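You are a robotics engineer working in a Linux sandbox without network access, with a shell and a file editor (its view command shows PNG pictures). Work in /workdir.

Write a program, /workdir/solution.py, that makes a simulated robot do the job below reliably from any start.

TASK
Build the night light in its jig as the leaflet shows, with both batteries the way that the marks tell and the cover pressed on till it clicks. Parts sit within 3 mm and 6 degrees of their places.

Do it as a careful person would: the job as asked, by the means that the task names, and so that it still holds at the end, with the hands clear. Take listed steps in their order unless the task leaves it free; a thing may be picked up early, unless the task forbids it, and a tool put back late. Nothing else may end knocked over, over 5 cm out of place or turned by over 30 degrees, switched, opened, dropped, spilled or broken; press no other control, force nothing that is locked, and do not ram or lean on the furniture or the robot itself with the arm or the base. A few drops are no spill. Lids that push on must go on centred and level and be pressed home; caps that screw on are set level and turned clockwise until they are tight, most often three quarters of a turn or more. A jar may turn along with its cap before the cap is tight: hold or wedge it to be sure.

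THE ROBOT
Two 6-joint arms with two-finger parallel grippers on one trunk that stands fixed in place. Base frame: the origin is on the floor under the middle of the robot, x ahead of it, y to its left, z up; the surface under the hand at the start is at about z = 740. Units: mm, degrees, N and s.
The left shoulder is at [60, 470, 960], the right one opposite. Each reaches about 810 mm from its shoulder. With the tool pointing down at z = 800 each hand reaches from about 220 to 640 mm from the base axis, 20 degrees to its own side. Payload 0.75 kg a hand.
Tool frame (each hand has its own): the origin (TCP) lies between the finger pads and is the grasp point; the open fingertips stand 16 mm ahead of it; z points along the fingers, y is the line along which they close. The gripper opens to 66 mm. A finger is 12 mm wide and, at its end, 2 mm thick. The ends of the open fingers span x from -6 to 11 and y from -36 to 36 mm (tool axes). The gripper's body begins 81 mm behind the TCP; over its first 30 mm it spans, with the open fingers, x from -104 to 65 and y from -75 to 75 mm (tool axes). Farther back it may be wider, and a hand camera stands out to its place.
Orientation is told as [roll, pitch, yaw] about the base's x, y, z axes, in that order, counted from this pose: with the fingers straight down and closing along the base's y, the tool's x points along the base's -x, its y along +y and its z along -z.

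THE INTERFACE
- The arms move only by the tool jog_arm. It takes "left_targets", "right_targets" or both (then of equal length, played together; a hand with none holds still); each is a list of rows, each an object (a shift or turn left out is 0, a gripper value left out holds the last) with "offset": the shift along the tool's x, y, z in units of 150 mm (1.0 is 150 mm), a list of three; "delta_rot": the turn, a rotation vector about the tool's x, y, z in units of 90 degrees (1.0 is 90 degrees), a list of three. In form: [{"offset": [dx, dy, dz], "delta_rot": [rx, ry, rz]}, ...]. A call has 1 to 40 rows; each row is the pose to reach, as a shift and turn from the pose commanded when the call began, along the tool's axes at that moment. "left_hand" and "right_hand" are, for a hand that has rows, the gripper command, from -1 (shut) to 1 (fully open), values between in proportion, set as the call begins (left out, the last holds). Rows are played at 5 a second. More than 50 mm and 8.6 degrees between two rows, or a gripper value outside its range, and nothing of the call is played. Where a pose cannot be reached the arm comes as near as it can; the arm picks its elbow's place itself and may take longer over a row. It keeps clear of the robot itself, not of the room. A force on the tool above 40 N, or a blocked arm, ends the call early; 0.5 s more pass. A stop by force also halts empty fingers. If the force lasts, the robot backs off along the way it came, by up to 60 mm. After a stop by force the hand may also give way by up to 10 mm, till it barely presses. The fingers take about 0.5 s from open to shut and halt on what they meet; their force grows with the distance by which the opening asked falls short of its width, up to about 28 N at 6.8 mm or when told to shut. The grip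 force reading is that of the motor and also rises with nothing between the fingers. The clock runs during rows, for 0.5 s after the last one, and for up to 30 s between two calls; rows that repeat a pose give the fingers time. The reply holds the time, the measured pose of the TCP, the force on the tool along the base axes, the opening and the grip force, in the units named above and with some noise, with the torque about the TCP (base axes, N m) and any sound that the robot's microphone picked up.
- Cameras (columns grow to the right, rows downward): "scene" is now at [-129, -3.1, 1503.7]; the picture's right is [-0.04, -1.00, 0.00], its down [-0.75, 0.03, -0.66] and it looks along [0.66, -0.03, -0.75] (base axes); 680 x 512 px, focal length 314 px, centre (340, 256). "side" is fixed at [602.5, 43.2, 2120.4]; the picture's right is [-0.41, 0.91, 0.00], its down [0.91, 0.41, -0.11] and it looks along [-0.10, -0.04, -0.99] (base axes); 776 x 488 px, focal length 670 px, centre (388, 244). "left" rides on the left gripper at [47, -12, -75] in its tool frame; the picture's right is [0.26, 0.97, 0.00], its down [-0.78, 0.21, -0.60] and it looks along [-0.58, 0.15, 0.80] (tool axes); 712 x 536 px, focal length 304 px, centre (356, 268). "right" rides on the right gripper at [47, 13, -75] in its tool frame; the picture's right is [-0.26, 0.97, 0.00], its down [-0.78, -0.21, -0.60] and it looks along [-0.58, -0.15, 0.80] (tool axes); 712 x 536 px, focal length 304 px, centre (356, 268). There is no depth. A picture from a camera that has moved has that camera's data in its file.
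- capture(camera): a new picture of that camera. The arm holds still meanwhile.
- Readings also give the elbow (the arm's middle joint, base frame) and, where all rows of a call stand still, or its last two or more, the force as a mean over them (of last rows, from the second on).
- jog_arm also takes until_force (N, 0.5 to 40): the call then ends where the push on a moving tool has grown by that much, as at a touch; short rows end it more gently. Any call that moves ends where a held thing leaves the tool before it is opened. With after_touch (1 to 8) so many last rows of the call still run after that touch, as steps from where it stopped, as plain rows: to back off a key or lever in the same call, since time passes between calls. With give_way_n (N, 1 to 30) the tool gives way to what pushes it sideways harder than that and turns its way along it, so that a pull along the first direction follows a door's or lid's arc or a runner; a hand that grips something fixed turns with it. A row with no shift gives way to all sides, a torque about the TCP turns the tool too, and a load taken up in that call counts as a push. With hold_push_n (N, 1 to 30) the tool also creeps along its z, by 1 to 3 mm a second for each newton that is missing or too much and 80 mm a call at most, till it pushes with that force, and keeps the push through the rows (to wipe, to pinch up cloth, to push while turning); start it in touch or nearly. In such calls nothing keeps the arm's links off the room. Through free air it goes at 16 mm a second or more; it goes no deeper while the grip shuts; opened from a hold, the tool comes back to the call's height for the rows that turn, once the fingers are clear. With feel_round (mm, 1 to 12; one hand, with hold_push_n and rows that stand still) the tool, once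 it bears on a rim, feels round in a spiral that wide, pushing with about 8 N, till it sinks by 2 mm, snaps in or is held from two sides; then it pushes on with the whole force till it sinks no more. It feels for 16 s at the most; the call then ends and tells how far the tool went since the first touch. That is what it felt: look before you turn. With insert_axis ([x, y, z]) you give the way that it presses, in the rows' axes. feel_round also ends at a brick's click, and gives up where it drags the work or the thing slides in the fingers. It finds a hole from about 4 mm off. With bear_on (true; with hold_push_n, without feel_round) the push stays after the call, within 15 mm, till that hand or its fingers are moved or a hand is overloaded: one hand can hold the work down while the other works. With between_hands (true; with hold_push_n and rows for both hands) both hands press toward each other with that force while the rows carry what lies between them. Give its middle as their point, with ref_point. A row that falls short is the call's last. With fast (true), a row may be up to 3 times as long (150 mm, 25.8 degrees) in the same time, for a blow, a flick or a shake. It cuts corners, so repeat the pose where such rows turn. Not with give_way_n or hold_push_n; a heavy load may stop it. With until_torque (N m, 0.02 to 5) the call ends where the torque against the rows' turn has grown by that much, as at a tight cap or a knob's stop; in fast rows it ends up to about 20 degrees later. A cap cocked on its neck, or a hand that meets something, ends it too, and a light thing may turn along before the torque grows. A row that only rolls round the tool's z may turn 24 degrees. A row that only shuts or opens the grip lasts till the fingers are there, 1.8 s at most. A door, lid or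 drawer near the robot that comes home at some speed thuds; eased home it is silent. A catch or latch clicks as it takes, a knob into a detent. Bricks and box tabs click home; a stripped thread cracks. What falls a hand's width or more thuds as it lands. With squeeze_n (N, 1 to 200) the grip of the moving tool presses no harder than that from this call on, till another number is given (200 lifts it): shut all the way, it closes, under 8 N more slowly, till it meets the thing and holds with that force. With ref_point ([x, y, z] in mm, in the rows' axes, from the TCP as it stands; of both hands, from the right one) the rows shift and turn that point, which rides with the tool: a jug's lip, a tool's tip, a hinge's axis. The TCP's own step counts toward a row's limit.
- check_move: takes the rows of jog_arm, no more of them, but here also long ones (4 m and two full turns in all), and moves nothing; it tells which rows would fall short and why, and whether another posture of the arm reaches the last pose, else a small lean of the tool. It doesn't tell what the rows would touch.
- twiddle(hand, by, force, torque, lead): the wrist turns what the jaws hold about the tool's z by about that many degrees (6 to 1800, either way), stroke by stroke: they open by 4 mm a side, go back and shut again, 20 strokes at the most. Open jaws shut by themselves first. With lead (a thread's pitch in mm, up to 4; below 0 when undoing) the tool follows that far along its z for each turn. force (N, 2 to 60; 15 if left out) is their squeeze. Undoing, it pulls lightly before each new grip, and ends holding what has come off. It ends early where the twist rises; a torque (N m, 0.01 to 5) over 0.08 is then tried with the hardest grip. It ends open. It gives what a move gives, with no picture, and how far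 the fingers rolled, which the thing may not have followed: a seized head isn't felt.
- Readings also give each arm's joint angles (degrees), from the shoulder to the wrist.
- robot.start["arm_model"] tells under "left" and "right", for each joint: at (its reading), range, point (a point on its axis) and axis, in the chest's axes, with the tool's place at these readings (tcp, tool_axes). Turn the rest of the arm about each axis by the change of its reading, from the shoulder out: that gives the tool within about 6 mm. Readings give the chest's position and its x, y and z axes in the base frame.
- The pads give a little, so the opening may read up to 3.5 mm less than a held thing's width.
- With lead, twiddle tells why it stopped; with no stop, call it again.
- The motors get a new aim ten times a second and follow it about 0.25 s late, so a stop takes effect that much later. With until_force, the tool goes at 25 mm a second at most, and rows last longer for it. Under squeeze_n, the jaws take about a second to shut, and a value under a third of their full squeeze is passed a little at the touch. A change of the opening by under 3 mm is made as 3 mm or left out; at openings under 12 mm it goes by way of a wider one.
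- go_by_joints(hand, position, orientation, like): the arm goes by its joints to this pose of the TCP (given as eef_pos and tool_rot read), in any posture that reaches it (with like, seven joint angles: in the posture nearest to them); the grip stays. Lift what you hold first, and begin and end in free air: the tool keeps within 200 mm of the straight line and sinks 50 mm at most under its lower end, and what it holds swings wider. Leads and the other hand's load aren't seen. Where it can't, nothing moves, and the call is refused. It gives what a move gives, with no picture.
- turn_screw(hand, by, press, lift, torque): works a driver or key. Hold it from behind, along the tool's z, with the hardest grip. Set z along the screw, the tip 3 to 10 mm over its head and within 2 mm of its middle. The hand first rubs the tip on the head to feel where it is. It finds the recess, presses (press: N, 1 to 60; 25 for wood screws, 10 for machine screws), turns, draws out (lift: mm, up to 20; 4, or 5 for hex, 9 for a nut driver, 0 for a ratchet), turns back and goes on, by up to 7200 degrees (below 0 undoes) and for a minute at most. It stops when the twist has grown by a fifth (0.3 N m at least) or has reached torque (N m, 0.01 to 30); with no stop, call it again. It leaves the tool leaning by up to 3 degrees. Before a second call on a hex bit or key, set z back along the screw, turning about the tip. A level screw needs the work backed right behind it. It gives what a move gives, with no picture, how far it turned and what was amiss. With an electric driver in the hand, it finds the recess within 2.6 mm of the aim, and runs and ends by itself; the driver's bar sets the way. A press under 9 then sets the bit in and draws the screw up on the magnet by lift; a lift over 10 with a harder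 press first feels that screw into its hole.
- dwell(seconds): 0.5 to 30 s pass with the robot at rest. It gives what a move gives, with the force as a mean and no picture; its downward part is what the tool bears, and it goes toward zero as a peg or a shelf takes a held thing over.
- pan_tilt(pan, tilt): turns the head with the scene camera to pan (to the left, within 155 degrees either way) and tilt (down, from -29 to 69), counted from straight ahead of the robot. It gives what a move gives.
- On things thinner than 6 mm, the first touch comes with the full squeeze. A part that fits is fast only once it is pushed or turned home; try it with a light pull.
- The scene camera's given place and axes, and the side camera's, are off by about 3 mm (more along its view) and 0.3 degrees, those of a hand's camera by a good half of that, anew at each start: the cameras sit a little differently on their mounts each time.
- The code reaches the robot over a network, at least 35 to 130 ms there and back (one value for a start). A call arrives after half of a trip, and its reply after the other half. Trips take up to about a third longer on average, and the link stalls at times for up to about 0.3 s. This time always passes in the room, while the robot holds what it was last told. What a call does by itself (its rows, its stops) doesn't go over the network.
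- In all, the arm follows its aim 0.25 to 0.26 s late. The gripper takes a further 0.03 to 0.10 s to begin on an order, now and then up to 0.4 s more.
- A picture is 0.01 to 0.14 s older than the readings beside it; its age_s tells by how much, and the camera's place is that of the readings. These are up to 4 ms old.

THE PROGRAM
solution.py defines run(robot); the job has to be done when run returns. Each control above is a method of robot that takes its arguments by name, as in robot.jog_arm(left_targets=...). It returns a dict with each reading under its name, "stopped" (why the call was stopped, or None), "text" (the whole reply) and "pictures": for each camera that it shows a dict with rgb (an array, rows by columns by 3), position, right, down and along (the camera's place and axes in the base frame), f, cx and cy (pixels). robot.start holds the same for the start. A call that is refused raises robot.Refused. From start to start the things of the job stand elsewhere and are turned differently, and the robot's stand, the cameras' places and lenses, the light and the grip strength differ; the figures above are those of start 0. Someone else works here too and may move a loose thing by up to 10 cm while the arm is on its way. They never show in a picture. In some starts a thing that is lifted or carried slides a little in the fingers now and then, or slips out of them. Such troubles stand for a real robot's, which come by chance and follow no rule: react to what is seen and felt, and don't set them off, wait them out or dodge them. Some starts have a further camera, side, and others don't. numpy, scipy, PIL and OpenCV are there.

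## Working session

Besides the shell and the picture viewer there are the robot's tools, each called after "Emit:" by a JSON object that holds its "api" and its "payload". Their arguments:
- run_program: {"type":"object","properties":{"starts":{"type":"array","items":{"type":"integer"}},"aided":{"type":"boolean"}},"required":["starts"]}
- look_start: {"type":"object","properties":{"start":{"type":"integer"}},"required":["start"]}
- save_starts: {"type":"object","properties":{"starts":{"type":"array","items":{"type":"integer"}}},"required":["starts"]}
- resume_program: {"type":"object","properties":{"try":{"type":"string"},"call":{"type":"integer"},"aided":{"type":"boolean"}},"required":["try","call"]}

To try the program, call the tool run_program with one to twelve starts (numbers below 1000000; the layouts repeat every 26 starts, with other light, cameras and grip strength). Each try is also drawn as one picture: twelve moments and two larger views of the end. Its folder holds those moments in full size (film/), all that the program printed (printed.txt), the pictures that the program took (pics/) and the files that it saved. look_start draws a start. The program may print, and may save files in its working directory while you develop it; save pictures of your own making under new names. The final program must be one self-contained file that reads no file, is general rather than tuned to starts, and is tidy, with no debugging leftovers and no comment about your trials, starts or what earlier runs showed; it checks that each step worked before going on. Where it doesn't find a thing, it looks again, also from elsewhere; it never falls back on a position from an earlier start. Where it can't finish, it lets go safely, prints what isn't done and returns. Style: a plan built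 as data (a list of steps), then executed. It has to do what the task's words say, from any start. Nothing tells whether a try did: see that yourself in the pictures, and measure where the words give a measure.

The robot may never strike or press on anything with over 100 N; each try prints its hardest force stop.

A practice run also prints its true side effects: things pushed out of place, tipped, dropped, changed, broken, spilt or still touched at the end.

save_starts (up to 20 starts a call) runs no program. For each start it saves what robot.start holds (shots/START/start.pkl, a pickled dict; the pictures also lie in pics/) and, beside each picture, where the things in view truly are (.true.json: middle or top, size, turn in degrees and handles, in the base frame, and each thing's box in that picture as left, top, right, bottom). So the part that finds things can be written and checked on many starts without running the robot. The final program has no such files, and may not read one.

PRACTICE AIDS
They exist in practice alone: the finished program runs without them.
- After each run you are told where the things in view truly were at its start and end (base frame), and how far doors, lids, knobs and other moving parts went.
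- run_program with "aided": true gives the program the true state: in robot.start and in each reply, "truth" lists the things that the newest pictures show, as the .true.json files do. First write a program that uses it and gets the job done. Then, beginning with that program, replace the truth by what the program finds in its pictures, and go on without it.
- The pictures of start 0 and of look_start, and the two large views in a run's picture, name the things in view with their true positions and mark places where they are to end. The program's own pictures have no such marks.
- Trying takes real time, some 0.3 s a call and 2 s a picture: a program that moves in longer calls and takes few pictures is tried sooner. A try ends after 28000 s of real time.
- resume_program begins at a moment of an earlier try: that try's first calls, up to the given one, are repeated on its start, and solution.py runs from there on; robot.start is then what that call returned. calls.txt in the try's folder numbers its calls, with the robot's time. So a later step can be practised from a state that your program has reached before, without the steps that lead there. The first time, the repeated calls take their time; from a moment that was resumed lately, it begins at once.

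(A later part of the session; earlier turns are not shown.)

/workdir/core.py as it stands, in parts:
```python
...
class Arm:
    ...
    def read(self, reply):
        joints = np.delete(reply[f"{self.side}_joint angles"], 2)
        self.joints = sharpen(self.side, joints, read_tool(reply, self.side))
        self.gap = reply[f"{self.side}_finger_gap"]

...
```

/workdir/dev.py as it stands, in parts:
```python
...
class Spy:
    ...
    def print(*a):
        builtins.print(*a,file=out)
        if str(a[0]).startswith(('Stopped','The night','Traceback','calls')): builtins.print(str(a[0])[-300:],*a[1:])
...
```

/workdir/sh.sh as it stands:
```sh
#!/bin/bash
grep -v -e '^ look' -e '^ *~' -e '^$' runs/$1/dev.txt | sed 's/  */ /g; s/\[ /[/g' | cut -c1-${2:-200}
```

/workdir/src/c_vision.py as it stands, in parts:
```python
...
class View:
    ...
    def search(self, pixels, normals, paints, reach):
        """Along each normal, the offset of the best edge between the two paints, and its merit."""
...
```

View /workdir/v/m.png

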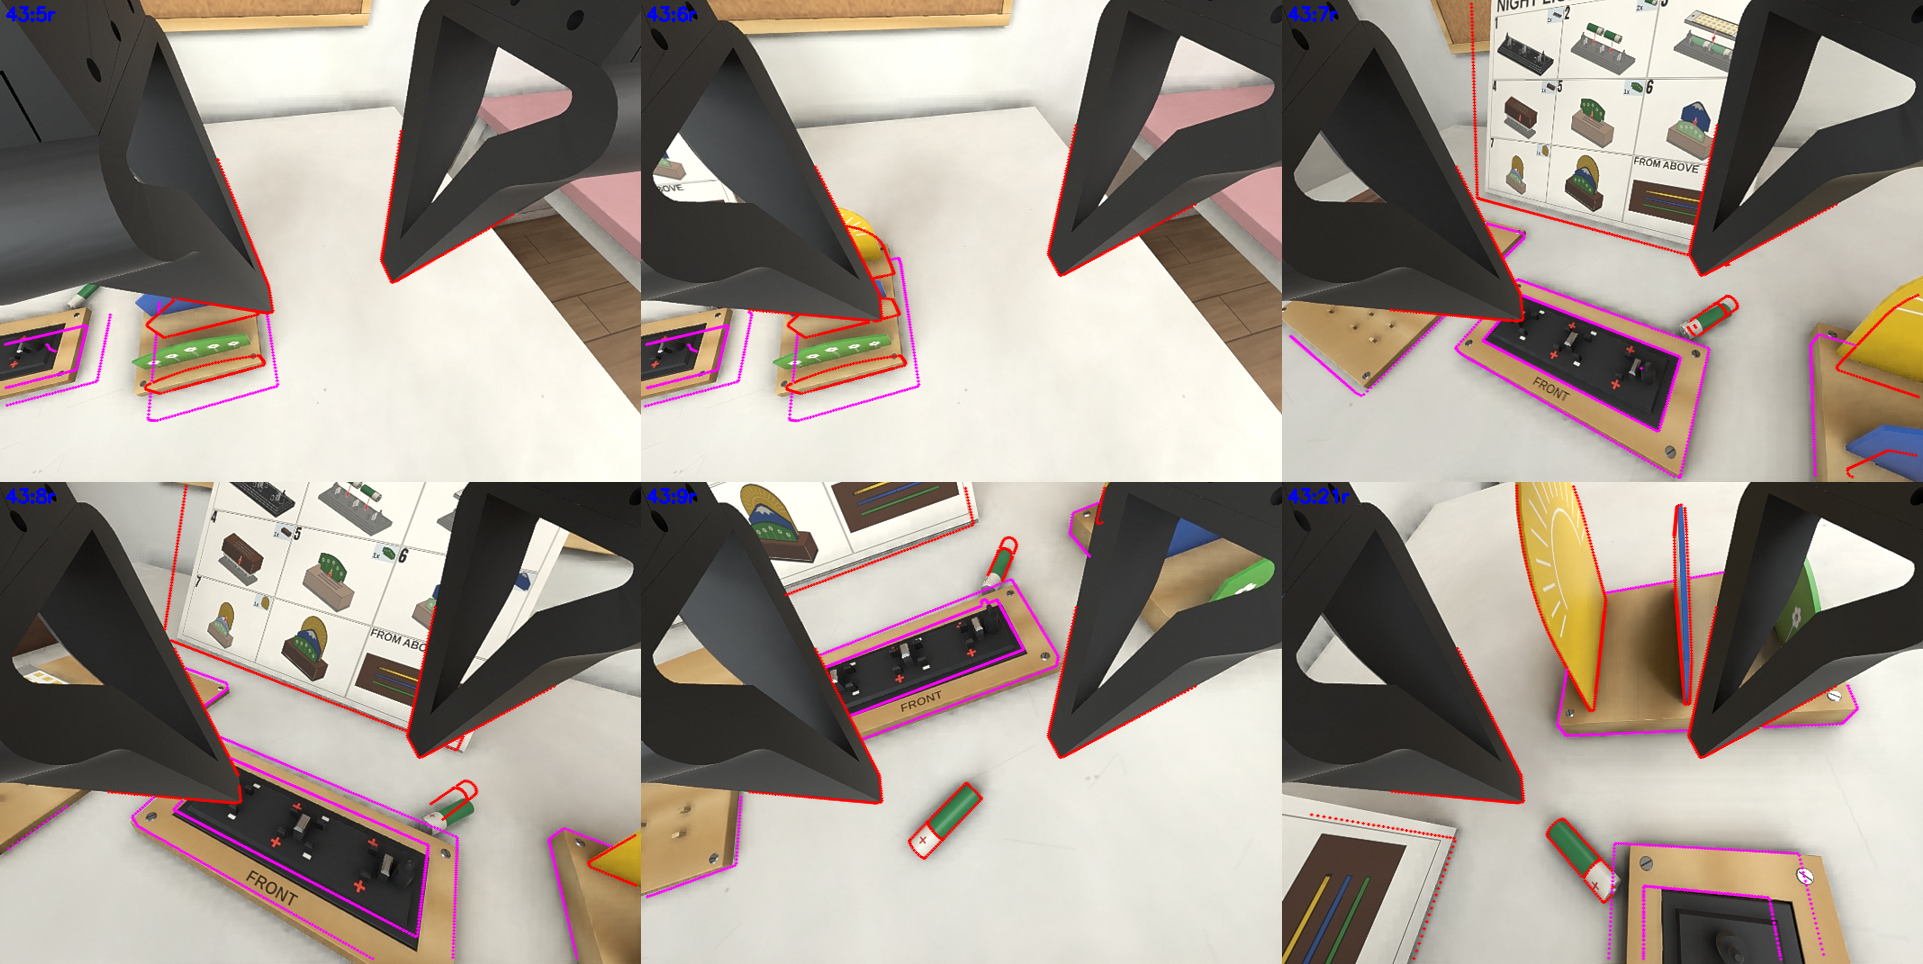

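```bash
cd /workdir && for s in 40 41 45; do echo == $s; grep -E "\?.* (jig|tray|rack)" runs/022_start$s/dev.txt | cut -c1-150 | sed 's/  */ /g'; done; echo; grep -E "\?.* (rack)" runs/022_start60/dev.txt | cut -c1-150 | sed 's/  */ /g' | head -8; ./sh.sh 022_start60 200 | sed -n '/== 10/,$p' | head -60
```

```text
== 40
 ?12 jig True 0.68 of 29 s0.1 / 0.88 of 30 s0.7 moved [-0. 0. -0. 0. 0. -0.] vs truth [ 2.4 11.4 1.1] 1.2
 ?13 jig True 0.67 of 33 s0.3 / 0.94 of 34 s1.0 moved [-2.2 0.5 1.9 -0.4 -0.3 0.1] vs truth [ 2.3 11.5 1.3] 1.2
 ?28 jig True 0.67 of 158 s0.6 / 0.99 of 174 s2.0 moved [ 1.2 -4.3 2.3 -0.7 -0.3 -0.4] vs truth [ 0.6 12.3 1.6] 1.0
 ?43 tray True 0.00 of 23 s0.0 / 1.00 of 26 s0.2 moved [ 0.7 -0. -0.8 0. -0.1 0. ] 
 ?78 jig True 0.69 of 48 s0.7 / 0.71 of 49 s0.3 moved [ 0. 0.3 -0. 0.1 0. 0.1] vs truth [-0.1 12.4 1.4] 1.1
 ?104 jig False 0.50 of 88 s1.5 / 0.60 of 111 s0.6 moved [0. 0. 0. 0. 0. 0.] vs truth [-0.2 12.6 1.3] 1.1
 ?106 jig True 0.62 of 60 s0.6 / 0.69 of 57 s0.4 moved [ 0.2 -0.1 -0. -0. -0. 0.1] vs truth [-0.2 12.7 1.3] 1.1
 ?110 jig True 0.63 of 71 s1.0 / 0.65 of 72 s0.4 moved [ 0. 0.7 -0.1 0.2 0. -0. ] vs truth [-0.2 12.6 1.2] 1.1
 ?112 jig True 0.63 of 73 s0.3 / 0.64 of 74 s0.3 moved [ 0.1 0. 0. 0. -0. 0. ] vs truth [-0.2 12.7 1.2] 1.1
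 ?114 jig True 0.58 of 48 s0.7 / 0.64 of 55 s0.3 moved [ 0.4 0.3 -0.2 0.1 -0.1 -0. ] vs truth [-1.2 12.7 1.2] 1.1
 ?118 jig True 0.64 of 71 s1.5 / 0.70 of 71 s0.5 moved [ 0.4 -1.3 0. -0.6 -0.2 0.3] vs truth [-1.2 12.7 0.2] 1.1
 ?120 jig True 0.68 of 72 s0.3 / 0.68 of 72 s0.3 moved [ 0.2 -0. 0. 0. -0. 0. ] vs truth [-1.3 12.7 0.2] 1.1
 ?126 jig True 0.70 of 41 s0.9 / 0.75 of 41 s0.4 moved [-0.6 0.1 0.3 -0.1 0.2 0.3] vs truth [-0.3 12.6 1.2] 1.1
 ?128 jig True 0.62 of 37 s0.2 / 0.61 of 37 s0.1 moved [-0. 0. 0. 0. 0. 0.] vs truth [-0.3 12.6 1.2] 1.1
 ?130 jig True 0.59 of 36 s0.6 / 0.63 of 35 s0.3 moved [ 0. -0.3 0. -0.1 0. 0.1] vs truth [-0.2 12.6 1.2] 1.1
 ?132 jig True 0.57 of 41 s0.2 / 0.59 of 41 s0.2 moved [-0. 0.1 0.1 0. 0. -0. ] vs truth [-0.2 12.6 1.3] 1.1
== 41
 ?15 tray True 0.00 of 58 s0.0 / 0.98 of 62 s0.7 moved [ 2.4 1.8 1. 0.2 -0.2 -0.2] 
 ?68 jig True 0.94 of 204 s3.7 / 0.95 of 200 s0.3 moved [-0.6 -0.9 -0.3 -0.1 0.1 -0. ] vs truth [-2.3 -2. 1.3] -0.4
 ?69 jig False 0.00 of 14 s0.0 / 0.00 of 10 s0.0 moved [0. 0. 0. 0. 0. 0.] vs truth [-2.3 -2. 1.3] -0.4
 ?71 jig True 0.70 of 66 s0.5 / 0.73 of 63 s0.1 moved [ 0. -0.1 -0. -0. -0. 0. ] vs truth [-2.3 -2. 1.3] -0.4
 ?73 jig False 0.41 of 61 s0.4 / 0.55 of 62 s0.2 moved [0. 0. 0. 0. 0. 0.] vs truth [-2.3 -1. 1.3] -0.4
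 ?81 jig True 0.62 of 35 s0.4 / 0.66 of 34 s0.2 moved [-0. -0.1 -0.1 -0. 0. 0. ] vs truth [-2.4 -2.3 1.3] -0.4
 ?101 jig True 0.59 of 84 s0.2 / 0.61 of 84 s0.2 moved [-0.1 0.2 0.1 0. 0. -0. ] vs truth [-2.2 -2.3 1.3] -0.3
 ?102 jig True 0.67 of 89 s0.4 / 0.90 of 83 s0.9 moved [ 1.7 1.1 1.9 -0. 0.2 -0. ] vs truth [-2.2 -2.3 1.3] -0.3
== 45
 ?8 tray False 0.43 of 28 s0.5 / 0.41 of 27 s0.2 moved [0. 0. 0. 0. 0. 0.] 
 ?12 tray False 0.00 of 25 s0.0 / 0.12 of 23 s0.4 moved [0. 0. 0. 0. 0. 0.] 
 ?13 tray False 0.33 of 26 s0.4 / 0.34 of 25 s0.1 moved [0. 0. 0. 0. 0. 0.] 
 ?14 tray False 0.35 of 25 s0.3 / 0.35 of 25 s0.1 moved [0. 0. 0. 0. 0. 0.] 
 ?20 tray True 0.55 of 65 s1.3 / 0.55 of 65 s0.3 moved [-0.6 -0.5 -0.3 -0.1 0. -0.1] 
 ?22 tray False 0.54 of 65 s0.2 / 0.55 of 64 s0.1 moved [0. 0. 0. 0. 0. 0.] 
 ?24 tray False 0.54 of 65 s0.1 / 0.55 of 64 s0.1 moved [0. 0. 0. 0. 0. 0.] 
 ?26 tray True 0.55 of 65 s0.1 / 0.56 of 64 s0.1 moved [ 0. -0. -0. 0. -0. -0.] 
 ?63 tray False 0.26 of 49 s0.2 / 0.26 of 49 s0.0 moved [0. 0. 0. 0. 0. 0.] 

 ?35 rack True 0.45 of 94 s0.5 / 0.90 of 87 s2.9 moved [-2. 11.6 3.6 1. 0.7 0.5] 
 ?54 rack True 0.45 of 79 s0.1 / 0.95 of 80 s2.7 moved [-0.6 10.4 0.7 0.1 -0. 0.3] 
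 ?81 rack True 0.65 of 82 s0.8 / 0.82 of 20 s1.7 moved [-0.5 0.3 -0.5 -0. 0.1 0.1] 
 ?89 rack True 0.62 of 101 s1.0 / 0.92 of 64 s1.8 moved [-0.2 0. -0.3 0. 0.1 0. ] 
 ?92 rack True 0.48 of 115 s1.4 / 0.98 of 111 s2.3 moved [-0.8 8. 0.4 0.5 0.1 -0.1] 
 ?93 rack True 0.44 of 99 s2.0 / 0.91 of 103 s2.4 moved [-0.6 8.1 1.2 0.6 0.4 -0.1] 
 ?95 rack True 0.60 of 95 s2.0 / 0.96 of 98 s1.5 moved [ 0.7 5. 0.9 0.5 -0.1 -0.8] 
 ?106 rack True 0.61 of 28 s0.2 / 0.91 of 29 s1.2 moved [-1. 5.7 1.6 0.9 0. 0.4] 
== 10 seat sun pane #379
 - locate #379
 ?124 sun pane False 0.93 of 141 s5.1 / 0.96 of 116 s0.8 moved [0. 0. 0. 0. 0. 0.] vs truth [-1.6 9.9 0.1] 1.0
 ?125 sun pane False 0.91 of 169 s5.1 / 0.95 of 138 s0.8 moved [0. 0. 0. 0. 0. 0.] vs truth [-1.6 9.9 0.1] 1.0
 ?126 rack True 0.59 of 44 s0.1 / 0.85 of 46 s1.1 moved [-0.7 5.2 1.6 0.9 -0.1 0.3] 
 ?126 cover True 0.24 of 95 s0.5 / 0.77 of 188 s1.6 moved [1.5 -5.1 -0.6 -1.4 -0.6 -0.5] vs truth [1.3 8.7 0.9] 1.0
 ?126 sun pane False 0.00 of 80 s0.0 / 0.00 of 79 s0.1 moved [0. 0. 0. 0. 0. 0.] vs truth [-61.8 258.9 39.1] 1.0
 TROUBLE #387 the sun pane is nowhere to be seen
 - locate #387
 ?127 jig False 0.54 of 61 s1.7 / 1.00 of 39 s0.3 moved [0. 0. 0. 0. 0. 0.] vs truth [1.2 8.9 1.5] 0.9
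 ?127 rack True 0.03 of 41 s0.1 / 0.85 of 47 s1.4 moved [-2.4 6.5 0.8 1. 0.2 0.5] 
 ?127 cover True 0.51 of 41 s1.2 / 0.72 of 195 s1.3 moved [2.1 -4. -1.4 -1. -0.3 -0.5] vs truth [1.3 8.7 0.9] 1.0
 ?127 sun pane False 0.00 of 81 s0.1 / 0.00 of 80 s0.2 moved [0. 0. 0. 0. 0. 0.] vs truth [-61.8 258.9 39.1] 1.0
 ?128 sun pane True 0.91 of 165 s4.8 / 0.95 of 149 s0.8 moved [0.3 5.9 -0.3 -0.8 -0.4 -0.2] vs truth [5.4 10.3 -0.2] 0.8
 plan sun pane right w3/20 cost 22.4 along 47 z 72 lean -42 cam up roll 6 (0 s)
 - pick #392
 ?129 rack True 0.53 of 121 s1.0 / 0.99 of 122 s2.2 moved [-0.3 7.3 0.3 0.2 0. 0. ] 
 ?130 jig True 0.62 of 45 s0.8 / 0.85 of 51 s0.8 moved [0.6 -4.2 1.8 -0.6 0.1 0.4] vs truth [1.2 8.9 1.6] 0.9
 ?130 rack True 0.51 of 126 s0.7 / 0.98 of 127 s1.4 moved [-1. 5.4 -0.1 0.1 -0.3 -0.1] 
 TROUBLE #397 the right arm can't get there from where it stands
 - locate #397
 plan sun pane right w3/20 cost 27.5 along 47 z 72 lean -42 cam up roll 6 (0 s)
 - pick #400
 ?132 rack True 0.58 of 141 s1.1 / 0.99 of 143 s2.3 moved [-0.2 7.2 0.7 0.2 0. 0.1] 
 ?133 jig True 0.61 of 46 s0.1 / 0.88 of 53 s0.9 moved [1.2 -5. 1.5 -0.6 0.1 0.5] vs truth [1.3 9. 1.6] 0.9
 ?133 rack True 0.61 of 123 s3.1 / 0.98 of 127 s1.2 moved [-1.2 4.7 -0.4 0.2 -0.2 -0.2] 
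 TROUBLE #405 the right arm can't get there from where it stands
 - locate #405
 plan sun pane right w3/20 cost 32.3 along 47 z 72 lean -42 cam up roll 6 (0 s)
 - pick #408
 ?135 rack True 0.53 of 119 s1.2 / 1.00 of 120 s2.1 moved [-0.2 6.6 0.5 0.1 0. 0.1] 
 ?136 jig True 0.47 of 52 s1.0 / 0.85 of 49 s0.7 moved [0.5 -3.5 2. -0.5 0.2 0.3] vs truth [1.4 9. 1.6] 0.9
 TROUBLE #413 the right arm can't get there from where it stands
 - locate #413
 plan sun pane right w3/20 cost 36.9 along 47 z 72 lean -42 cam up roll 6 (0 s)
 - pick #416
 ?138 rack True 0.59 of 139 s0.9 / 0.99 of 141 s1.8 moved [-0.1 5.7 0.5 0.1 0. 0.1] 
 ?139 jig True 0.56 of 45 s0.2 / 0.85 of 52 s0.8 moved [1.3 -3.9 1.6 -0.6 0.1 0.4] vs truth [1.5 9. 1.6] 0.9
 TROUBLE #421 the right arm can't get there from where it stands
 - locate #421
 plan sun pane right w3/20 cost 41.3 along 47 z 81 lean -48 cam up roll 6 (0 s)
 - pick #424
 ?141 jig True 0.64 of 73 s1.4 / 0.68 of 102 s0.7 moved [-0.2 2.5 2.5 0.2 0.4 -0.2] vs truth [1.4 9. 1.6] 0.9
 ?143 rack True 0.64 of 111 s1.4 / 0.97 of 113 s1.2 moved [0.1 2.8 1.7 -0.1 -0.5 -0.1] 
 TROUBLE #431 the right arm can't get there from where it stands
 - locate #431
 plan sun pane right w3/20 cost 43.1 along 48 z 72 lean -36 cam up roll 6 (0 s)
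 - pick #434
 ?145 rack True 0.79 of 133 s3.9 / 1.00 of 134 s1.3 moved [-0.1 3.8 0.7 0.1 -0. 0.2] 
 gap 1.9 F 32.7 off plan [-0.5 0. -2.5 0. -0.3 0. ]
 - insert #446
 ?151 jig True 0.69 of 77 s0.9 / 0.68 of 76 s0.1 moved [0. -0.3 0. -0.1 -0. 0. ] vs truth [1.5 9.1 1.6] 1.0
 peck [-1.1 3.2 10.5 0.4 0.8 -0.4]
 misfit 155 over 10.6 beside 1.2 [-0.9 1.4 10.1 -0.4 0.6 0.1] vs truth [1.9 8.2 0.1] 1.3
 peck [-0.3 3.5 11.9 0.4 0.3 -0.1]
 misfit 157 over 12.8 beside 4.1 [-0.9 4.5 12.1 0.7 0.5 -0.5] vs truth [1.5 8.3 0.3] 0.7
 peck [1.7 -0.3 0.2 -0.2 -0.4 0. ]
 ?159 cover True 0.68 of 132 s1.3 / 0.91 of 99 s0.3 moved [-0.1 -0.2 -0.2 0.1 -0. -0. ] vs truth [1.5 8.8 0.9] 1.1
 misfit 159 over 0.7 beside 2.1 [1.8 1. 0.2 0.4 -0.5 0.1] vs truth [2.1 8.8 0.2] 1.2
 - release #473
```

```bash
cd /workdir && python - <<'E'
import re,glob
J={}
for p,ls in (((540,0),(0,2,4,9,10,11,18,21,22,23,24)),((540,-100),(1,3,5,7,12,17,19,20,25)),((590,0),(6,)),((590,-50),(8,14,15)),((540,50),(13,16))):
    for l in ls: J[l]=p
for f in sorted(glob.glob('runs/02[012]_*/dev.txt')):
    s=int(f.split('start')[1].split('/')[0]);t=open(f).read()
    m=re.search(r'survey 0.*?jig (\S+) (\S+) (\S+); tray (\S+) (\S+) (\S+); rack (\S+) (\S+) (\S+);',t)
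    if not m: continue
    v=list(map(float,m.groups()));x,y=J[s%26]
    print(f[5:16],s%26,(x,y),'jig',v[0]-x,v[1]-y,v[2]+90,'tray',v[3]-x-10,v[4]-y-260,v[5]+90,'rack',v[6]-x-10,v[7]-y+250,v[8]+90, len(re.findall(r'\?\d+ rack',t)))
E
sed -n 1,58p src/c_vision.py; cat dev.py | head -120
```

```text
022_start31 5 (540, -100) jig -3.0 3.0 0.0 tray -1.0 2.0 1.0 rack 4.0 3.0 0.0 0
022_start33 7 (540, -100) jig -9.0 2.0 0.0 tray -6.0 3.0 0.0 rack 0.0 4.0 0.0 0
022_start35 9 (540, 0) jig -5.0 3.0 0.0 tray -4.0 0.0 1.0 rack 0.0 6.0 2.0 0
022_start37 11 (540, 0) jig 14.0 1.0 0.0 tray 16.0 3.0 1.0 rack 16.0 1.0 3.0 0
022_start40 14 (590, -50) jig 10.0 -9.0 1.0 tray 10.0 -8.0 1.0 rack -3.0 -7.0 2.0 0
022_start41 15 (590, -50) jig -5.0 1.0 0.0 tray -3.0 0.0 0.0 rack -20.0 5.0 0.0 0
022_start43 17 (540, -100) jig -7.0 2.0 0.0 tray -3.0 2.0 0.0 rack -22.0 7.0 -1.0 18
022_start44 18 (540, 0) jig 0.0 7.0 -1.0 tray 1.0 10.0 -1.0 rack 5.0 8.0 2.0 0
022_start45 19 (540, -100) jig -7.0 -1.0 0.0 tray -5.0 1.0 -1.0 rack -23.0 1.0 -1.0 0
022_start46 20 (540, -100) jig -5.0 -2.0 0.0 tray -3.0 -4.0 0.0 rack -12.0 0.0 0.0 0
022_start58 6 (590, 0) jig -10.0 4.0 0.0 tray -11.0 5.0 2.0 rack -8.0 3.0 2.0 0
022_start60 8 (590, -50) jig -5.0 0.0 0.0 tray -1.0 0.0 -1.0 rack -19.0 6.0 1.0 19


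# ---------------------------------------------------------------- seeing

def tone(rgb):
    """Brightness and two hue values of white-balanced colours."""
    total = np.maximum(rgb.sum(-1), 0) + 0.25
    red, green, blue = np.moveaxis(rgb, -1, 0)
    return np.stack([np.log(total), (red - green) / total, (green - blue) / total], -1)


TONES = tone(np.array([colour for colour, _, _ in PAINTS.values()]))
PALE = np.isin(list(PAINTS), ("table", "white", "metal", "unknown"))
SPREADS = np.array([(light, hue, hue) for _, light, hue in PAINTS.values()])


def mismatch(tones, paint):
    return np.sum(((tones - TONES[paint]) / SPREADS[paint]) ** 2, -1)


def table_white(rgb):
    """The colour of the brighter part of the table, which fills much of every picture."""
    pixels = rgb[::4, ::4].reshape(-1, 3).astype(float)
    pixels = pixels[pixels.sum(1) > np.percentile(pixels.sum(1), 55)]
    grey = np.ptp(pixels, axis=1) / pixels.max(1)
    return np.percentile(pixels[grey <= np.percentile(grey, 60)], 60, axis=0)


class View:
    """A picture with its lens; all geometry here is in the camera's frame."""

    def __init__(self, picture, white=None):
        self.pose = frame(picture["position"], Rotation.from_matrix(
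            np.c_[picture["right"], picture["down"], picture["along"]]).as_matrix())
        self.f, self.centre = picture["f"], np.array([picture["cx"], picture["cy"]]) - 0.5
        self.white = table_white(picture["rgb"]) if white is None else white
        self.rgb = cv2.GaussianBlur((picture["rgb"] / self.white).astype(np.float32), (0, 0), 0.6)
        self.size = np.array(self.rgb.shape[1::-1])

    def project(self, points):
        return self.centre + self.f * points[..., :2] / np.maximum(points[..., 2:], 1e-3)

    def rays(self, pixels):
        flat = (pixels - self.centre) / self.f
        return unit(np.concatenate([flat, np.ones_like(flat[..., :1])], -1))

    def inside(self, pixels, margin=3):
        return np.all((pixels > margin) & (pixels < self.size - 1 - margin), -1)

    def colours(self, pixels):
        grid = pixels.astype(np.float32).reshape(-1, pixels.shape[-2], 2)
        found = cv2.remap(self.rgb, grid, None, cv2.INTER_LINEAR, borderMode=cv2.BORDER_REPLICATE)
        return found.reshape(pixels.shape[:-1] + (3,))

    def trace(self, solids, pose, others, spacing=4.0):
        """Points on the visible edges of a shape, with their normals and the paints on both sides."""
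        eye = inv(pose)[:3, 3]
        ends = np.vstack([solid.edges[solid.outline(eye)] for solid in solids if solid.traced])
import pickle,time,copy,traceback,os
np.set_printoptions(precision=1,suppress=True,linewidth=220)
G=dict(n=0,looks=[],truth=None,calls=[],b=None,pic=0,fits=[])
class Spy:
    def __init__(s,r): s.r=r;s.start=r.start;s.Refused=r.Refused
    def __getattr__(s,k):
        f=getattr(s.r,k)
        def g(**kw):
            o=f(**kw);G['n']+=1
            if o.get('truth'): G['truth']=o['truth']
            if k=='capture': p=o['pictures'][kw['camera']];G['picture']=dict(p,rgb=cv2.imencode('.png',p['rgb'])[1]);G['pic']+=1
            else: G['calls'].append((G['n'],k,{a:b for a,b in kw.items() if 'targets' not in a},{a:b for a,b in o.items() if a!='pictures'}));G['reply']=o
            if o.get('stopped') or o.get('heard') or 'short' in o['text'] or DEV.get('text'):
                print('   !#%d'%G['n'],k,kw.get('hold_push_n',''),' '.join(l for l in o['text'].split('\n') if not l.startswith(('left','right','t:','chest','head')))[:300])
            return o
        return g
def snap(b):
    return dict(belief=copy.deepcopy(b.belief),arms=copy.deepcopy(b.arms.arms),whites=dict(b.eyes.whites),mounts=dict(b.eyes.mounts),
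                eyes=copy.deepcopy({k:v for k,v in b.eyes.__dict__.items() if k not in('arms','kinds','belief','view')}),
                extra=copy.deepcopy({k:(v.__dict__ if isinstance(v,Carry) else v) for k,v in b.__dict__.items() if k not in('arms','kinds','belief','eyes','planner','hands')}),step=G.get('step'))
def true_of(name,pose):
    best=None
    for t in G['truth'] or []:
        if t['name'].split()[-1]==name.split()[-1] and ('pane' not in name or t['name']==name) or (name=='jig' and 'chassis' in t['name']):
            c=apply(pose,[0,0,{'cover':21.2,'light bar':3.5,'meadow pane':30,'mountain pane':49,'sun pane':68,'jig':24}.get(name,0)]);d=c-t['centre']
            if best is None or np.linalg.norm(d)<np.linalg.norm(best[0]): best=d,(heading(pose)-t['yaw']+90)%180-90
    return '' if best is None else 'vs truth %s %.1f'%(np.round(best[0],1),best[1])
def wrap(cls,name,after=None,before=None):
    if not hasattr(cls,name): return
    f=getattr(cls,name)
    def g(self,*a,**k):
        x=before(self,*a,**k) if before else None
        r=f(self,*a,**k)
        if after: after(self,r,x,*a,**k)
        return r
    g.__name__=name
    setattr(cls,name,g)
def on_capture(s,view,x,side):
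    G['looks'].append(dict(n=G['n'],side=side,pic=G['picture'],before=snap(G['b']),truth=G['truth'],tracked=[]))
    print(' look %d (#%d) %s'%(len(G['looks'])-1,G['n'],side))
def pre_track(s,view,side,name,*a): G['fits']=[];return s.belief.relative(side+' camera',name)
def on_track(s,r,x,view,side,name,*a,**k):
    G['looks'][-1]['after']=snap(G['b'])
    if r is None: return
    G['looks'][-1]['tracked'].append(name)
    if name in s.fixed and r and len(G['fits'])==1 and not DEV.get('all'): return
    print('    %s%d %s %s %s moved %s'%('~' if r and len(G['fits'])==1 else '?',len(G['looks'])-1,name,r,' / '.join('%.2f of %.0f s%.1f'%(f.share,f.expected,f.surprise) for f in G['fits']),np.round(to_twist(inv(x)@s.belief.relative(side+' camera',name)),1)),true_of(name,s.belief.pose(name)) if name in s.kinds else '')
def on_survey(s,r,x,names,*a):
    G['looks'].append(dict(n=G['n'],side='scene',pic=G['picture'],before=x,after=snap(G['b']),truth=G['truth'],tracked=list(names)))
    print(' survey %d (#%d)'%(len(G['looks'])-1,G['n']),'; '.join('%s %s'%(n[:6],'%.0f %.0f %.0f'%(*s.belief.pose(n)[:2,3],heading(s.belief.pose(n))) if n in s.belief.local else 'MISSING') for n in names))
wrap(Eyes,'capture',on_capture)
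wrap(Eyes,'fit',lambda s,r,*a,**k:G['fits'].append(r))
wrap(Eyes,'track',on_track,pre_track)
wrap(Eyes,'survey',on_survey,lambda *a:snap(G['b']))
wrap(Eyes,'search',lambda s,r,x,side,name,*a:print('   search',len(G['looks'])-1,name,r,s.belief.pose(name)[:3,3] if r else ''))
wrap(Eyes,'whiter_end',lambda s,r,x,view,side,name:print('    ~whiter %.2f'%r) if r>0.1 else print('    ?whiter %.2f look %d'%(r,len(G['looks'])-1)))
wrap(Eyes,'take_hold',lambda s,r,x,side,name,*a:print('   gap',s.arms[side].gap,'F',G['reply'][side+'_finger_force'],'off plan',to_twist(s.belief.local[name]@G['b'].carry.grip)))
wrap(Hands,'trim',lambda s,r,x,side,node,goal,share:print('   %s'%('peck' if share<0.5 else '~trim'),to_twist(inv(goal)@s.belief.pose(node))))
wrap(Hands,'travel',lambda s,r,x,side,posture,*a:print('   ~travel #%d'%G['n'],side,np.round(s.belief.pose(side)[:3,3]),'q',np.round(posture)))
def on_misfit(s,r,x,name,goal):
    P=s.belief.pose(name);d=to_twist(inv(goal)@P)
    if abs(d[5])>90: d=to_twist(inv(goal)@P@swing(2,180))
    if r[1]<30: print('   misfit %d over %.1f beside %.1f'%(len(G['looks'])-1,*r),d,true_of(name,P))
wrap(Builder,'misfit',on_misfit)
def tell(c):
    if c is None: return 'NONE'
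    g=c.grip;tip=apply(g,[3,0,16])
    return '%s %s w%.0f/%.0f cost %.1f along %.0f z %.0f lean %.0f cam %s roll %.0f %s'%(c.name,c.side,c.width,c.opening,c.cost,tip[0],tip[2],np.degrees(np.arctan2(g[0,2]+g[1,2],-g[2,2])),'up' if g[2,0]>=0 else 'down',np.degrees(np.arcsin(c.stance[2,1]))+np.degrees(np.arcsin(abs(g[2,1]))),'' if c.base else 'REST %s %.0f'%(c.place[:2,3],heading(c.place)))
wrap(Builder,'choose_carry',lambda s,r,x,name,*a:print('   plan',tell(r),'(%.0f s)'%(time.time()-x)),lambda *a:time.time())
wrap(Arms,'push_till_click',lambda s,r,x,side,forces:print('   pushed',forces,r,'moved',tool_at(side,s[side].joints)[:3,3]-x),lambda s,side,*a:tool_at(side,s[side].joints)[:3,3])
for _n in ('pick','insert','lay_down','release','press','locate','set_aside'):
    wrap(Builder,_n,None,lambda s,*a,_n=_n,**k:print(' -',_n,'#%d'%G['n']))
def on_step(s,action,*details):
    G['step']=([p[1:] for p in PLAN]+[(action,*details)]).index((action,*details));print('==',G['step'],action.__name__,*details,'#%d'%G['n'])
wrap(Builder,'carry_out',None,on_step)
_init=Builder.__init__
def init(s,robot): G['b']=s;_init(s,robot)
Builder.__init__=init
_Trouble_init=Trouble.__init__
def trouble(s,*a): print('   TROUBLE #%d'%G['n'],*a);_Trouble_init(s,*a)
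Trouble.__init__=trouble
if DEV.get('until'): del PLAN[DEV['until']:]
if DEV.get('skip'): PLAN[:]=[p for i,p in enumerate(PLAN) if i not in DEV['skip']]
if DEV.get('rounds'): ROUNDS=DEV['rounds']
if DEV.get('patch'): exec(open('/workdir/exp.py').read(),globals());globals()[DEV['patch']]()
_run=run
def resumed(robot):
    global Builder
    name,index=DEV['resume']
    l=pickle.load(open('/workdir/runs/%s/log.pkl'%name,'rb'))['looks'][index];st=l.get('after') or l['before']
    G['n']=l['n'];read=Arm.read;Arm.read=lambda s,r:setattr(s,'joints',PARKED)
    b=Builder(robot);Arm.read=read
    for s,d in st['arms'].items(): b.arms[s].__dict__.update(d)
    b.belief.__dict__=st['belief'];b.eyes.__dict__.update(st['eyes']);b.__dict__.update(st['extra'])
    if b.carry: b.carry=Carry(**b.carry)
    print('resumed at call',G['n'])
    if DEV.get('exp'):
        exec(open('/workdir/exp.py').read(),globals());globals()[DEV['exp']](b)
    else:
        del PLAN[:DEV.get('step',st['step'])];Builder=lambda r:b;_run(robot)
def run(robot):
    import builtins
    global print
    out=open('dev.txt','w',buffering=1)
    def print(*a):
        builtins.print(*a,file=out)
        if str(a[0]).startswith(('Stopped','The night','Traceback','calls')): builtins.print(str(a[0])[-300:],*a[1:])
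    t0=time.time()
    try: (resumed if 'resume' in DEV else _run)(Spy(robot))
    except Exception: print(traceback.format_exc())
    finally:
        b=G['b']
        print('calls',G['n'],'pictures',G['pic'],'real %.0f cpu %.0f'%(time.time()-t0,time.process_time()),'MB',__import__('resource').getrusage(0).ru_maxrss//1000)
        for l in G['looks']:
            for k in('before','after'):
                if k in l: l[k]=dict(l[k],belief=l[k]['belief'].__dict__,arms={a:v.__dict__ for a,v in l[k]['arms'].items()})
        pickle.dump({k:G.get(k) for k in('looks','calls')},open('log.pkl','wb'))
```

```bash
cd /workdir && ls shots | tr '\n' ' '; ls runs | tr '\n' ' ' | cut -c1-3000; ls *.py; du -sh runs; df -h . | tail -1
```

```text
0 1 10 11 12 13 14 15 16 17 18 19 2 20 21 22 23 24 25 3 4 5 6 7 8 9 016_start0 017_start0 018_start26 018_start27 018_start36 018_start39 019_start28 019_start29 019_start30 019_start32 019_start34 019_start38 019_start40 019_start42 019_start49 019_start50 019_start52 019_start53 022_start31 022_start33 022_start35 022_start37 022_start40 022_start41 022_start43 022_start44 022_start45 022_start46 022_start58 022_start60 
an11.py
an11b.py
an14.py
an4.py
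an_f.py
an_g.py
an_h.py
an_n.py
an_s.py
an_t.py
base.py
build.py
core.py
dev.py
e1.py
e2.py
ed.py
exp.py
lg.py
mont.py
offline.py
ov.py
plot.py
rd.py
solution.py
t1.py
t2.py
t3.py
t_dbg.py
t_hunt.py
t_ns.py
t_plan.py
t_share.py
view_starts.py
vis.py
3.9G	runs
/dev/vda        252G  5.5G   76G   7% /
```

```bash
cd /workdir && cat src/g_planner.py
```

```text
# ---------------------------------------------------------------- planning

LEANS = np.arange(-72, 73, 6)
BERTH, TIGHT, LEEWAY = 18.0, -0.5, 0.25
LIFTS = sorted(product([(0, 0)] + list(product((7, 14, 24), (0, 1))), repeat=2),
               key=lambda pair: sum(angle * (1 + 0.3 * fold) for angle, fold in pair))
REST_PLACES = [(x, y, yaw) for x in (340, 400) for y in range(-180, 181, 60) for yaw in range(-90, 90, 30)]
RELAY_COST = 5.0
FREE_SIGHT = unit(np.array([-0.27, 0.0, 1.0]))


@dataclass
class Carry:
    """One pick and put: the tool's pose on the part, the fingers' gap before and in the hold, and the pick's stance.

    The part comes from the pose source and is bound for the pose place on the thing base (None: the table).
    """
    name: str
    cost: float
    side: str
    grip: np.ndarray
    opening: float
    width: float
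    stance: np.ndarray
    source: np.ndarray
    base: str = None
    place: np.ndarray = None
    setbacks: int = 0


@dataclass
class Leg:
    """One end of a carry: for each stance and grip the tool's pose and its cost, with what the fingers must miss."""
    tools: np.ndarray
    costs: np.ndarray
    gaps: np.ndarray
    obstacles: list
    leeway: float


def grips_of(holds, margins=((0, 0),), slants=()):
    """Tool poses in the part's frame, with their openings, widths and costs. Both fingertips reach down to the hold."""
    grips = []
    rolls = [(swing(0, angle), np.sin(np.radians(abs(angle))), cost) for angle, cost in either_way(slants)]
    for lean, flip in product(LEANS, (0, 180)):
        tool = swing(1, lean) @ frame(axes=TOOL_DOWN) @ swing(2, flip) @ frame((-3, 0, -12))
        tool = raised(tool, -apply(tool, [(-2, 0, 16), (8, 0, 16)])[:, 2].min())
        awkward = (lean / 45) ** 2 + max(-tool[2, 0], 0) * 2.5
        for (along, height, yaw, width, cost), (roll, sine, slant_cost) in product(holds, rolls):
            pose = placed(along, 0, height - sine * width / 2, yaw) @ roll @ tool
            grips += [(pose, width + margin, width, awkward + cost + slant_cost + extra) for margin, extra in margins]
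    return [np.array(column) for column in zip(*grips)]


def release_gap(width):
    return np.clip(width + 7, 13, 66)


class Planner:
    """Chooses grips, viewpoints and routes. Postures here are true ones: readings plus their errors."""

    def __init__(self, eyes):
        self.eyes, self.arms, self.belief, self.kinds = eyes, eyes.arms, eyes.belief, eyes.kinds
        self.grips = {name: grips_of(kind.holds, kind.margins, kind.slants) for name, kind in self.kinds.items() if kind.holds}
        self.gripper, self.shunned = gripper_points(), {side: [] for side in SIDES}
        self.skins = {name: skin(self.kinds[name].hull, 8) for name in self.grips}

    def posture(self, side):
        return self.arms[side].joints + self.belief.local[side]

    def strain(self, side, postures, leeway=0.0):
        return strain(postures - self.belief.local[side], leeway)

    def shun(self, side):
        """Makes postures like an arm's present one dearer, so that a fresh try goes another way."""
        self.shunned[side].append(wrist_of(self.belief.pose(side)))

    def held(self, side):
        return next((name for name in self.eyes.known() if self.belief.parent[name] == f"{side} hand"), None)

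    def obstacles(self, without=()):
        names = [name for name in self.eyes.known()
                 if name not in without and name not in (self.held("left"), self.held("right"))]
        return [(ROOM, np.eye(4))] + [(self.kinds[name].hull, self.belief.pose(name)) for name in names]

    def arm_as_obstacle(self, side, posture=None):
        frames, part = links(side, self.posture(side) if posture is None else posture), self.held(side)
        shapes = [(finger_solids(round(self.arms[side].gap)) + GRIPPER_BODY, frames[6]),
                  ([box(0, 0, 80, 90, -30, FOREARM + 40, "finger")], frames[2])]
        return shapes + ([(self.kinds[part].hull, frames[6] @ self.belief.local[part])] if part else [])

    def clearance(self, side, postures, gap, obstacles, load=None, far=30.0):
        """The least room that the arm, and the points of a load on it, have in each posture, up to far."""
        points, shifts, radii = self.gripper
        if load is not None:
            points, shifts, radii = np.vstack([points, load]), np.vstack([shifts, 0 * load]), np.r_[radii, 0 * load[:, 0]]
        points = points + np.reshape(gap, (-1, 1, 1)) * shifts
        frames = links(side, np.atleast_2d(postures))
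        forearm = np.linspace(frames[2][:, :3, 3], frames[3][:, :3, 3], 9, axis=1)
        hand = points @ np.swapaxes(frames[6][:, :3, :3], 1, 2) + frames[6][:, None, :3, 3]
        room = np.full(len(hand), float(far))
        for points, radii in ((hand, radii), (forearm, np.full(9, 48.0))):
            (xs, ys, zs), reach = np.moveaxis(points, -1, 0).copy(), radii.max() + far
            for solids, pose in obstacles:
                corners = apply(pose, np.vstack([solid.corners for solid in solids]))
                low, high = corners.min(0) - reach, corners.max(0) + reach
                rows, columns = np.nonzero((zs < high[2]) & (zs > low[2]) & (xs < high[0]) & (xs > low[0])
                                           & (ys < high[1]) & (ys > low[1]))
                if len(rows):
                    local = apply(inv(pose), points[rows, columns])
                    np.minimum.at(room, rows, np.min([solid.clearance(local) for solid in solids], 0) - radii[columns])
        return room

    def route(self, side, goal, gap):
        """Postures from here to the goal that keep clear of everything, or None."""
        start, part = self.posture(side), self.held(side)
        load = apply(self.belief.local[part], self.skins[part]) if part else None
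        obstacles = self.obstacles() + self.arm_as_obstacle(OTHER[side])
        ends = self.clearance(side, [start, goal], gap, obstacles, load)
        if ends[1] < 0:
            return None
        for lifts in LIFTS:
            tops = [end + angle * np.array([0, -1 - 0.6 * fold, 1.3 * fold, 0, 0.3 * fold, 0])
                    for end, (angle, fold) in zip((start, goal), lifts)]
            stops = [start, *tops, goal]
            way = np.vstack([between(side, a, b, 24) for a, b in zip(stops, stops[1:]) if np.any(a != b)] or [[goal]])
            tools = tool_at(side, np.vstack([start, way]))
            gone = np.cumsum([sum(apart(a, b) * np.array([1, 2])) for a, b in zip(tools, tools[1:])])
            wanted = np.minimum(BERTH, np.minimum(ends[0] + 0.15 * gone, ends[1] + 0.15 * (gone[-1] - gone)) - 2)
            if np.all(self.clearance(side, way, gap, obstacles, load) >= wanted):
                return way
        return None

    def crowding(self, side, tools, rise, gaps, obstacles, leeway=0.0):
        """The cost of coming down by rise onto each of these tool poses."""
        room, least = np.full(len(tools), 60.0), TIGHT - 6 * leeway
        for lift in np.unique(np.linspace(0, rise, 3)):
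            free = np.flatnonzero(room >= least)
            for batch in (free[first:first + 200] for first in range(0, len(free), 200)):
                postures = joints_for(side, raised(tools[batch], lift))
                room[batch] = np.minimum(room[batch], self.clearance(side, postures, gaps[batch], obstacles, far=3))
        return np.where(room < least, np.inf, np.maximum(3 - room, 0) ** 2 / 2)

    def leg(self, side, name, pose, stances, grips, gaps, obstacles, leeway=0.0):
        turns, costs = stances
        tools = pose @ turns[:, None] @ grips
        strains = [[self.strain(side, joints_for(side, raised(row, rise)), leeway) for row in tools]
                   for rise in (0, self.kinds[name].headroom)]
        dislike = sum(5 * np.exp(-np.sum((wrist_of(tools) - wrist)[..., :2] ** 2, -1) / 30 ** 2) for wrist in self.shunned[side])
        return Leg(tools, costs[:, None] + np.maximum(*strains) + dislike, gaps, obstacles, leeway)

    def cheapest(self, side, name, legs, grip_costs, limit=np.inf):
        """The cost, the best grip and a stance for each leg, or None.

        Crowding is slow to reckon and so is added only where it may change the choice.
        """
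        checked = [np.zeros(leg.costs.shape, bool) for leg in legs]
        while True:
            totals = grip_costs + sum(leg.costs.min(0) for leg in legs)
            grips = np.argsort(totals)[:40]
            grips = grips[totals[grips] < limit]
            if not len(grips):
                return None
            stances = [np.argmin(leg.costs[:, grips], 0) for leg in legs]
            waiting = [~done[stance, grips] for done, stance in zip(checked, stances)]
            if not any(wait[0] for wait in waiting):
                return totals[grips[0]], grips[0], [stance[0] for stance in stances]
            for leg, done, stance, wait in zip(legs, checked, stances, waiting):
                chosen = stance[wait], grips[wait]
                leg.costs[chosen] += self.crowding(side, leg.tools[chosen], self.kinds[name].headroom, leg.gaps[chosen[1]],
                                                   leg.obstacles, leg.leeway)
                done[chosen] = True

    def carry(self, name, source, target, limit=np.inf, without=()):
        """The best way for one hand to take a part from one pose to another."""
        kind, (grips, openings, widths, costs) = self.kinds[name], self.grips[name]
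        others, best = self.obstacles((name, *without)), None
        for side in SIDES:
            legs = [self.leg(side, name, source, kind.picks, grips, openings, others + [(kind.hull, source)]),
                    self.leg(side, name, target, kind.puts, grips, release_gap(widths), others)]
            found = self.cheapest(side, name, legs, costs, best.cost if best else limit)
            if found:
                cost, grip, (stance, _) = found
                best = Carry(name, cost, side, grips[grip], openings[grip], widths[grip], kind.picks[0][stance], source)
        return best

    def rests(self, name):
        """Poses on free parts of the table, near the robot."""
        kind, others = self.kinds[name], self.obstacles((name,))[1:]
        for (x, y, yaw), end in product(REST_PLACES, (0,) if kind.two_ended else (0, 180)):
            rest = placed(x, y, TABLE_TOP - kind.hull[0].corners[:, 2].min(), yaw + end)
            points = apply(rest, self.skins[name])
            if points[:, 0].min() > 280 and all(solid.clearance(apply(inv(pose), points)).min() > 30
                                                for solids, pose in others for solid in solids):
                yield rest

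    def relay(self, name, target, limit=np.inf):
        """The first of two carries to the target, by way of a place on the table."""
        kind, (grips, openings, widths, costs), others = self.kinds[name], self.grips[name], self.obstacles((name,))
        source, rests, hopes, best = self.belief.pose(name), list(self.rests(name)), 0, None
        for pose, turns, gaps in ((source, kind.picks, openings), (target, kind.puts, release_gap(widths))):
            cheapest = np.full(len(rests), np.inf)
            for side in SIDES:
                leg = self.leg(side, name, pose, turns, grips, gaps, others)
                totals = costs + leg.costs.min(0)
                usable = np.argsort(totals)[:min(3000, np.isfinite(totals).sum())]
                tools = leg.tools[leg.costs.argmin(0)[usable], usable]
                totals = totals[usable] + np.minimum(self.crowding(side, tools, 0, gaps[usable], others), 30)
                cheapest = np.minimum(cheapest, [np.min(totals + self.strain(side, joints_for(side, rest @ grips[usable])),
                                                        initial=np.inf) for rest in rests])
            hopes += cheapest
        for hope, rest in sorted(zip(hopes, rests), key=itemgetter(0))[:8]:
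            first = self.carry(name, source, rest, limit) if hope < limit else None
            second = first and self.carry(name, rest, target, limit - first.cost)
            if second:
                best, first.place, limit = first, rest, first.cost + second.cost - 1
        return best

    def first_carry(self, name, target):
        """The carry to make now: to the target, or to a place on the table from which that goes better."""
        direct = self.carry(name, self.belief.pose(name), target)
        limit = (direct.cost if direct else np.inf) - RELAY_COST
        return direct if name in PANES or limit < 3 else self.relay(name, target, limit) or direct

    def in_the_way(self, name, other):
        """Whether a part can't be taken anywhere as things are, but could without the other one."""
        source = self.belief.pose(name)
        return not self.carry(name, source, source) and bool(self.carry(name, source, source, without=(other,)))

    def put(self, carry, target):
        """The cost and the stance with which the part in the hand gets best to a target, or None."""
        name, puts = carry.name, self.kinds[carry.name].puts
        leg = self.leg(carry.side, name, target, puts, inv(self.belief.local[name])[None],
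                       release_gap(np.array([carry.width])), self.obstacles(), LEEWAY)
        found = self.cheapest(carry.side, name, [leg], np.zeros(1))
        return found and (found[0], puts[0][found[2][0]])

    def nearest_rest(self, carry):
        """A free place on the table for the part in the hand, or else the one that it came from."""
        here = self.belief.pose(carry.name)
        rests = sorted(self.rests(carry.name), key=lambda rest: np.dot(apart(here, rest), [1, 2]))
        offers = [(put[0], rest) for rest in rests[:60] if (put := self.put(carry, rest))]
        return min(offers, key=itemgetter(0))[1] if offers else carry.source

    def touch(self, name, near):
        """A hand, its pose on a part and its gap for pressing that home, or None; the near hand is preferred."""
        kind, offers = self.kinds[name], []
        grips, gaps, _, costs = grips_of(kind.presses)
        for side in SIDES:
            leg = self.leg(side, name, self.belief.pose(name), kind.picks, grips, gaps, self.obstacles((name,)))
            if found := self.cheapest(side, name, [leg], costs + 2 * (side != near)):
                cost, grip, (stance,) = found
                offers.append((cost, side, kind.picks[0][stance] @ grips[grip], gaps[grip]))
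        return min(offers, key=itemgetter(0))[1:] if offers else None

    def viewpoint(self, side, point, towards, distance, obstacles):
        """A posture whose camera looks at a point from about this distance, about in this direction."""
        mount = self.belief.local[f"{side} camera"][:3, 3]
        azimuth, lean, twist, farther = np.array(list(product(
            range(0, 360, 30), range(0, 81, 16), range(0, 360, 20), (1, 1.2, 1.5, 1.9)))).T
        tools = swing(2, azimuth) @ swing(1, lean) @ swing(2, twist) @ frame(axes=TOOL_DOWN)
        sights = tools[:, :3, :3] @ FREE_SIGHT
        tools[:, :3, 3] = point - distance * farther[:, None] * sights - tools[:, :3, :3] @ mount
        postures = joints_for(side, tools)
        costs = 12 * np.sum((sights - unit(towards)) ** 2, 1) + 6 * (farther - 1) + self.strain(side, postures)
        costs += np.abs(postures - self.posture(side)).max(1) / 60
        best = [index for index in np.argsort(costs)[:600] if np.isfinite(costs[index])]
        for first in range(0, len(best), 40):
            batch = postures[best[first:first + 40]]
            clear = self.clearance(side, batch, 66, obstacles) > BERTH + 6
            if clear.any():
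                return batch[np.argmax(clear)]
        return None
```

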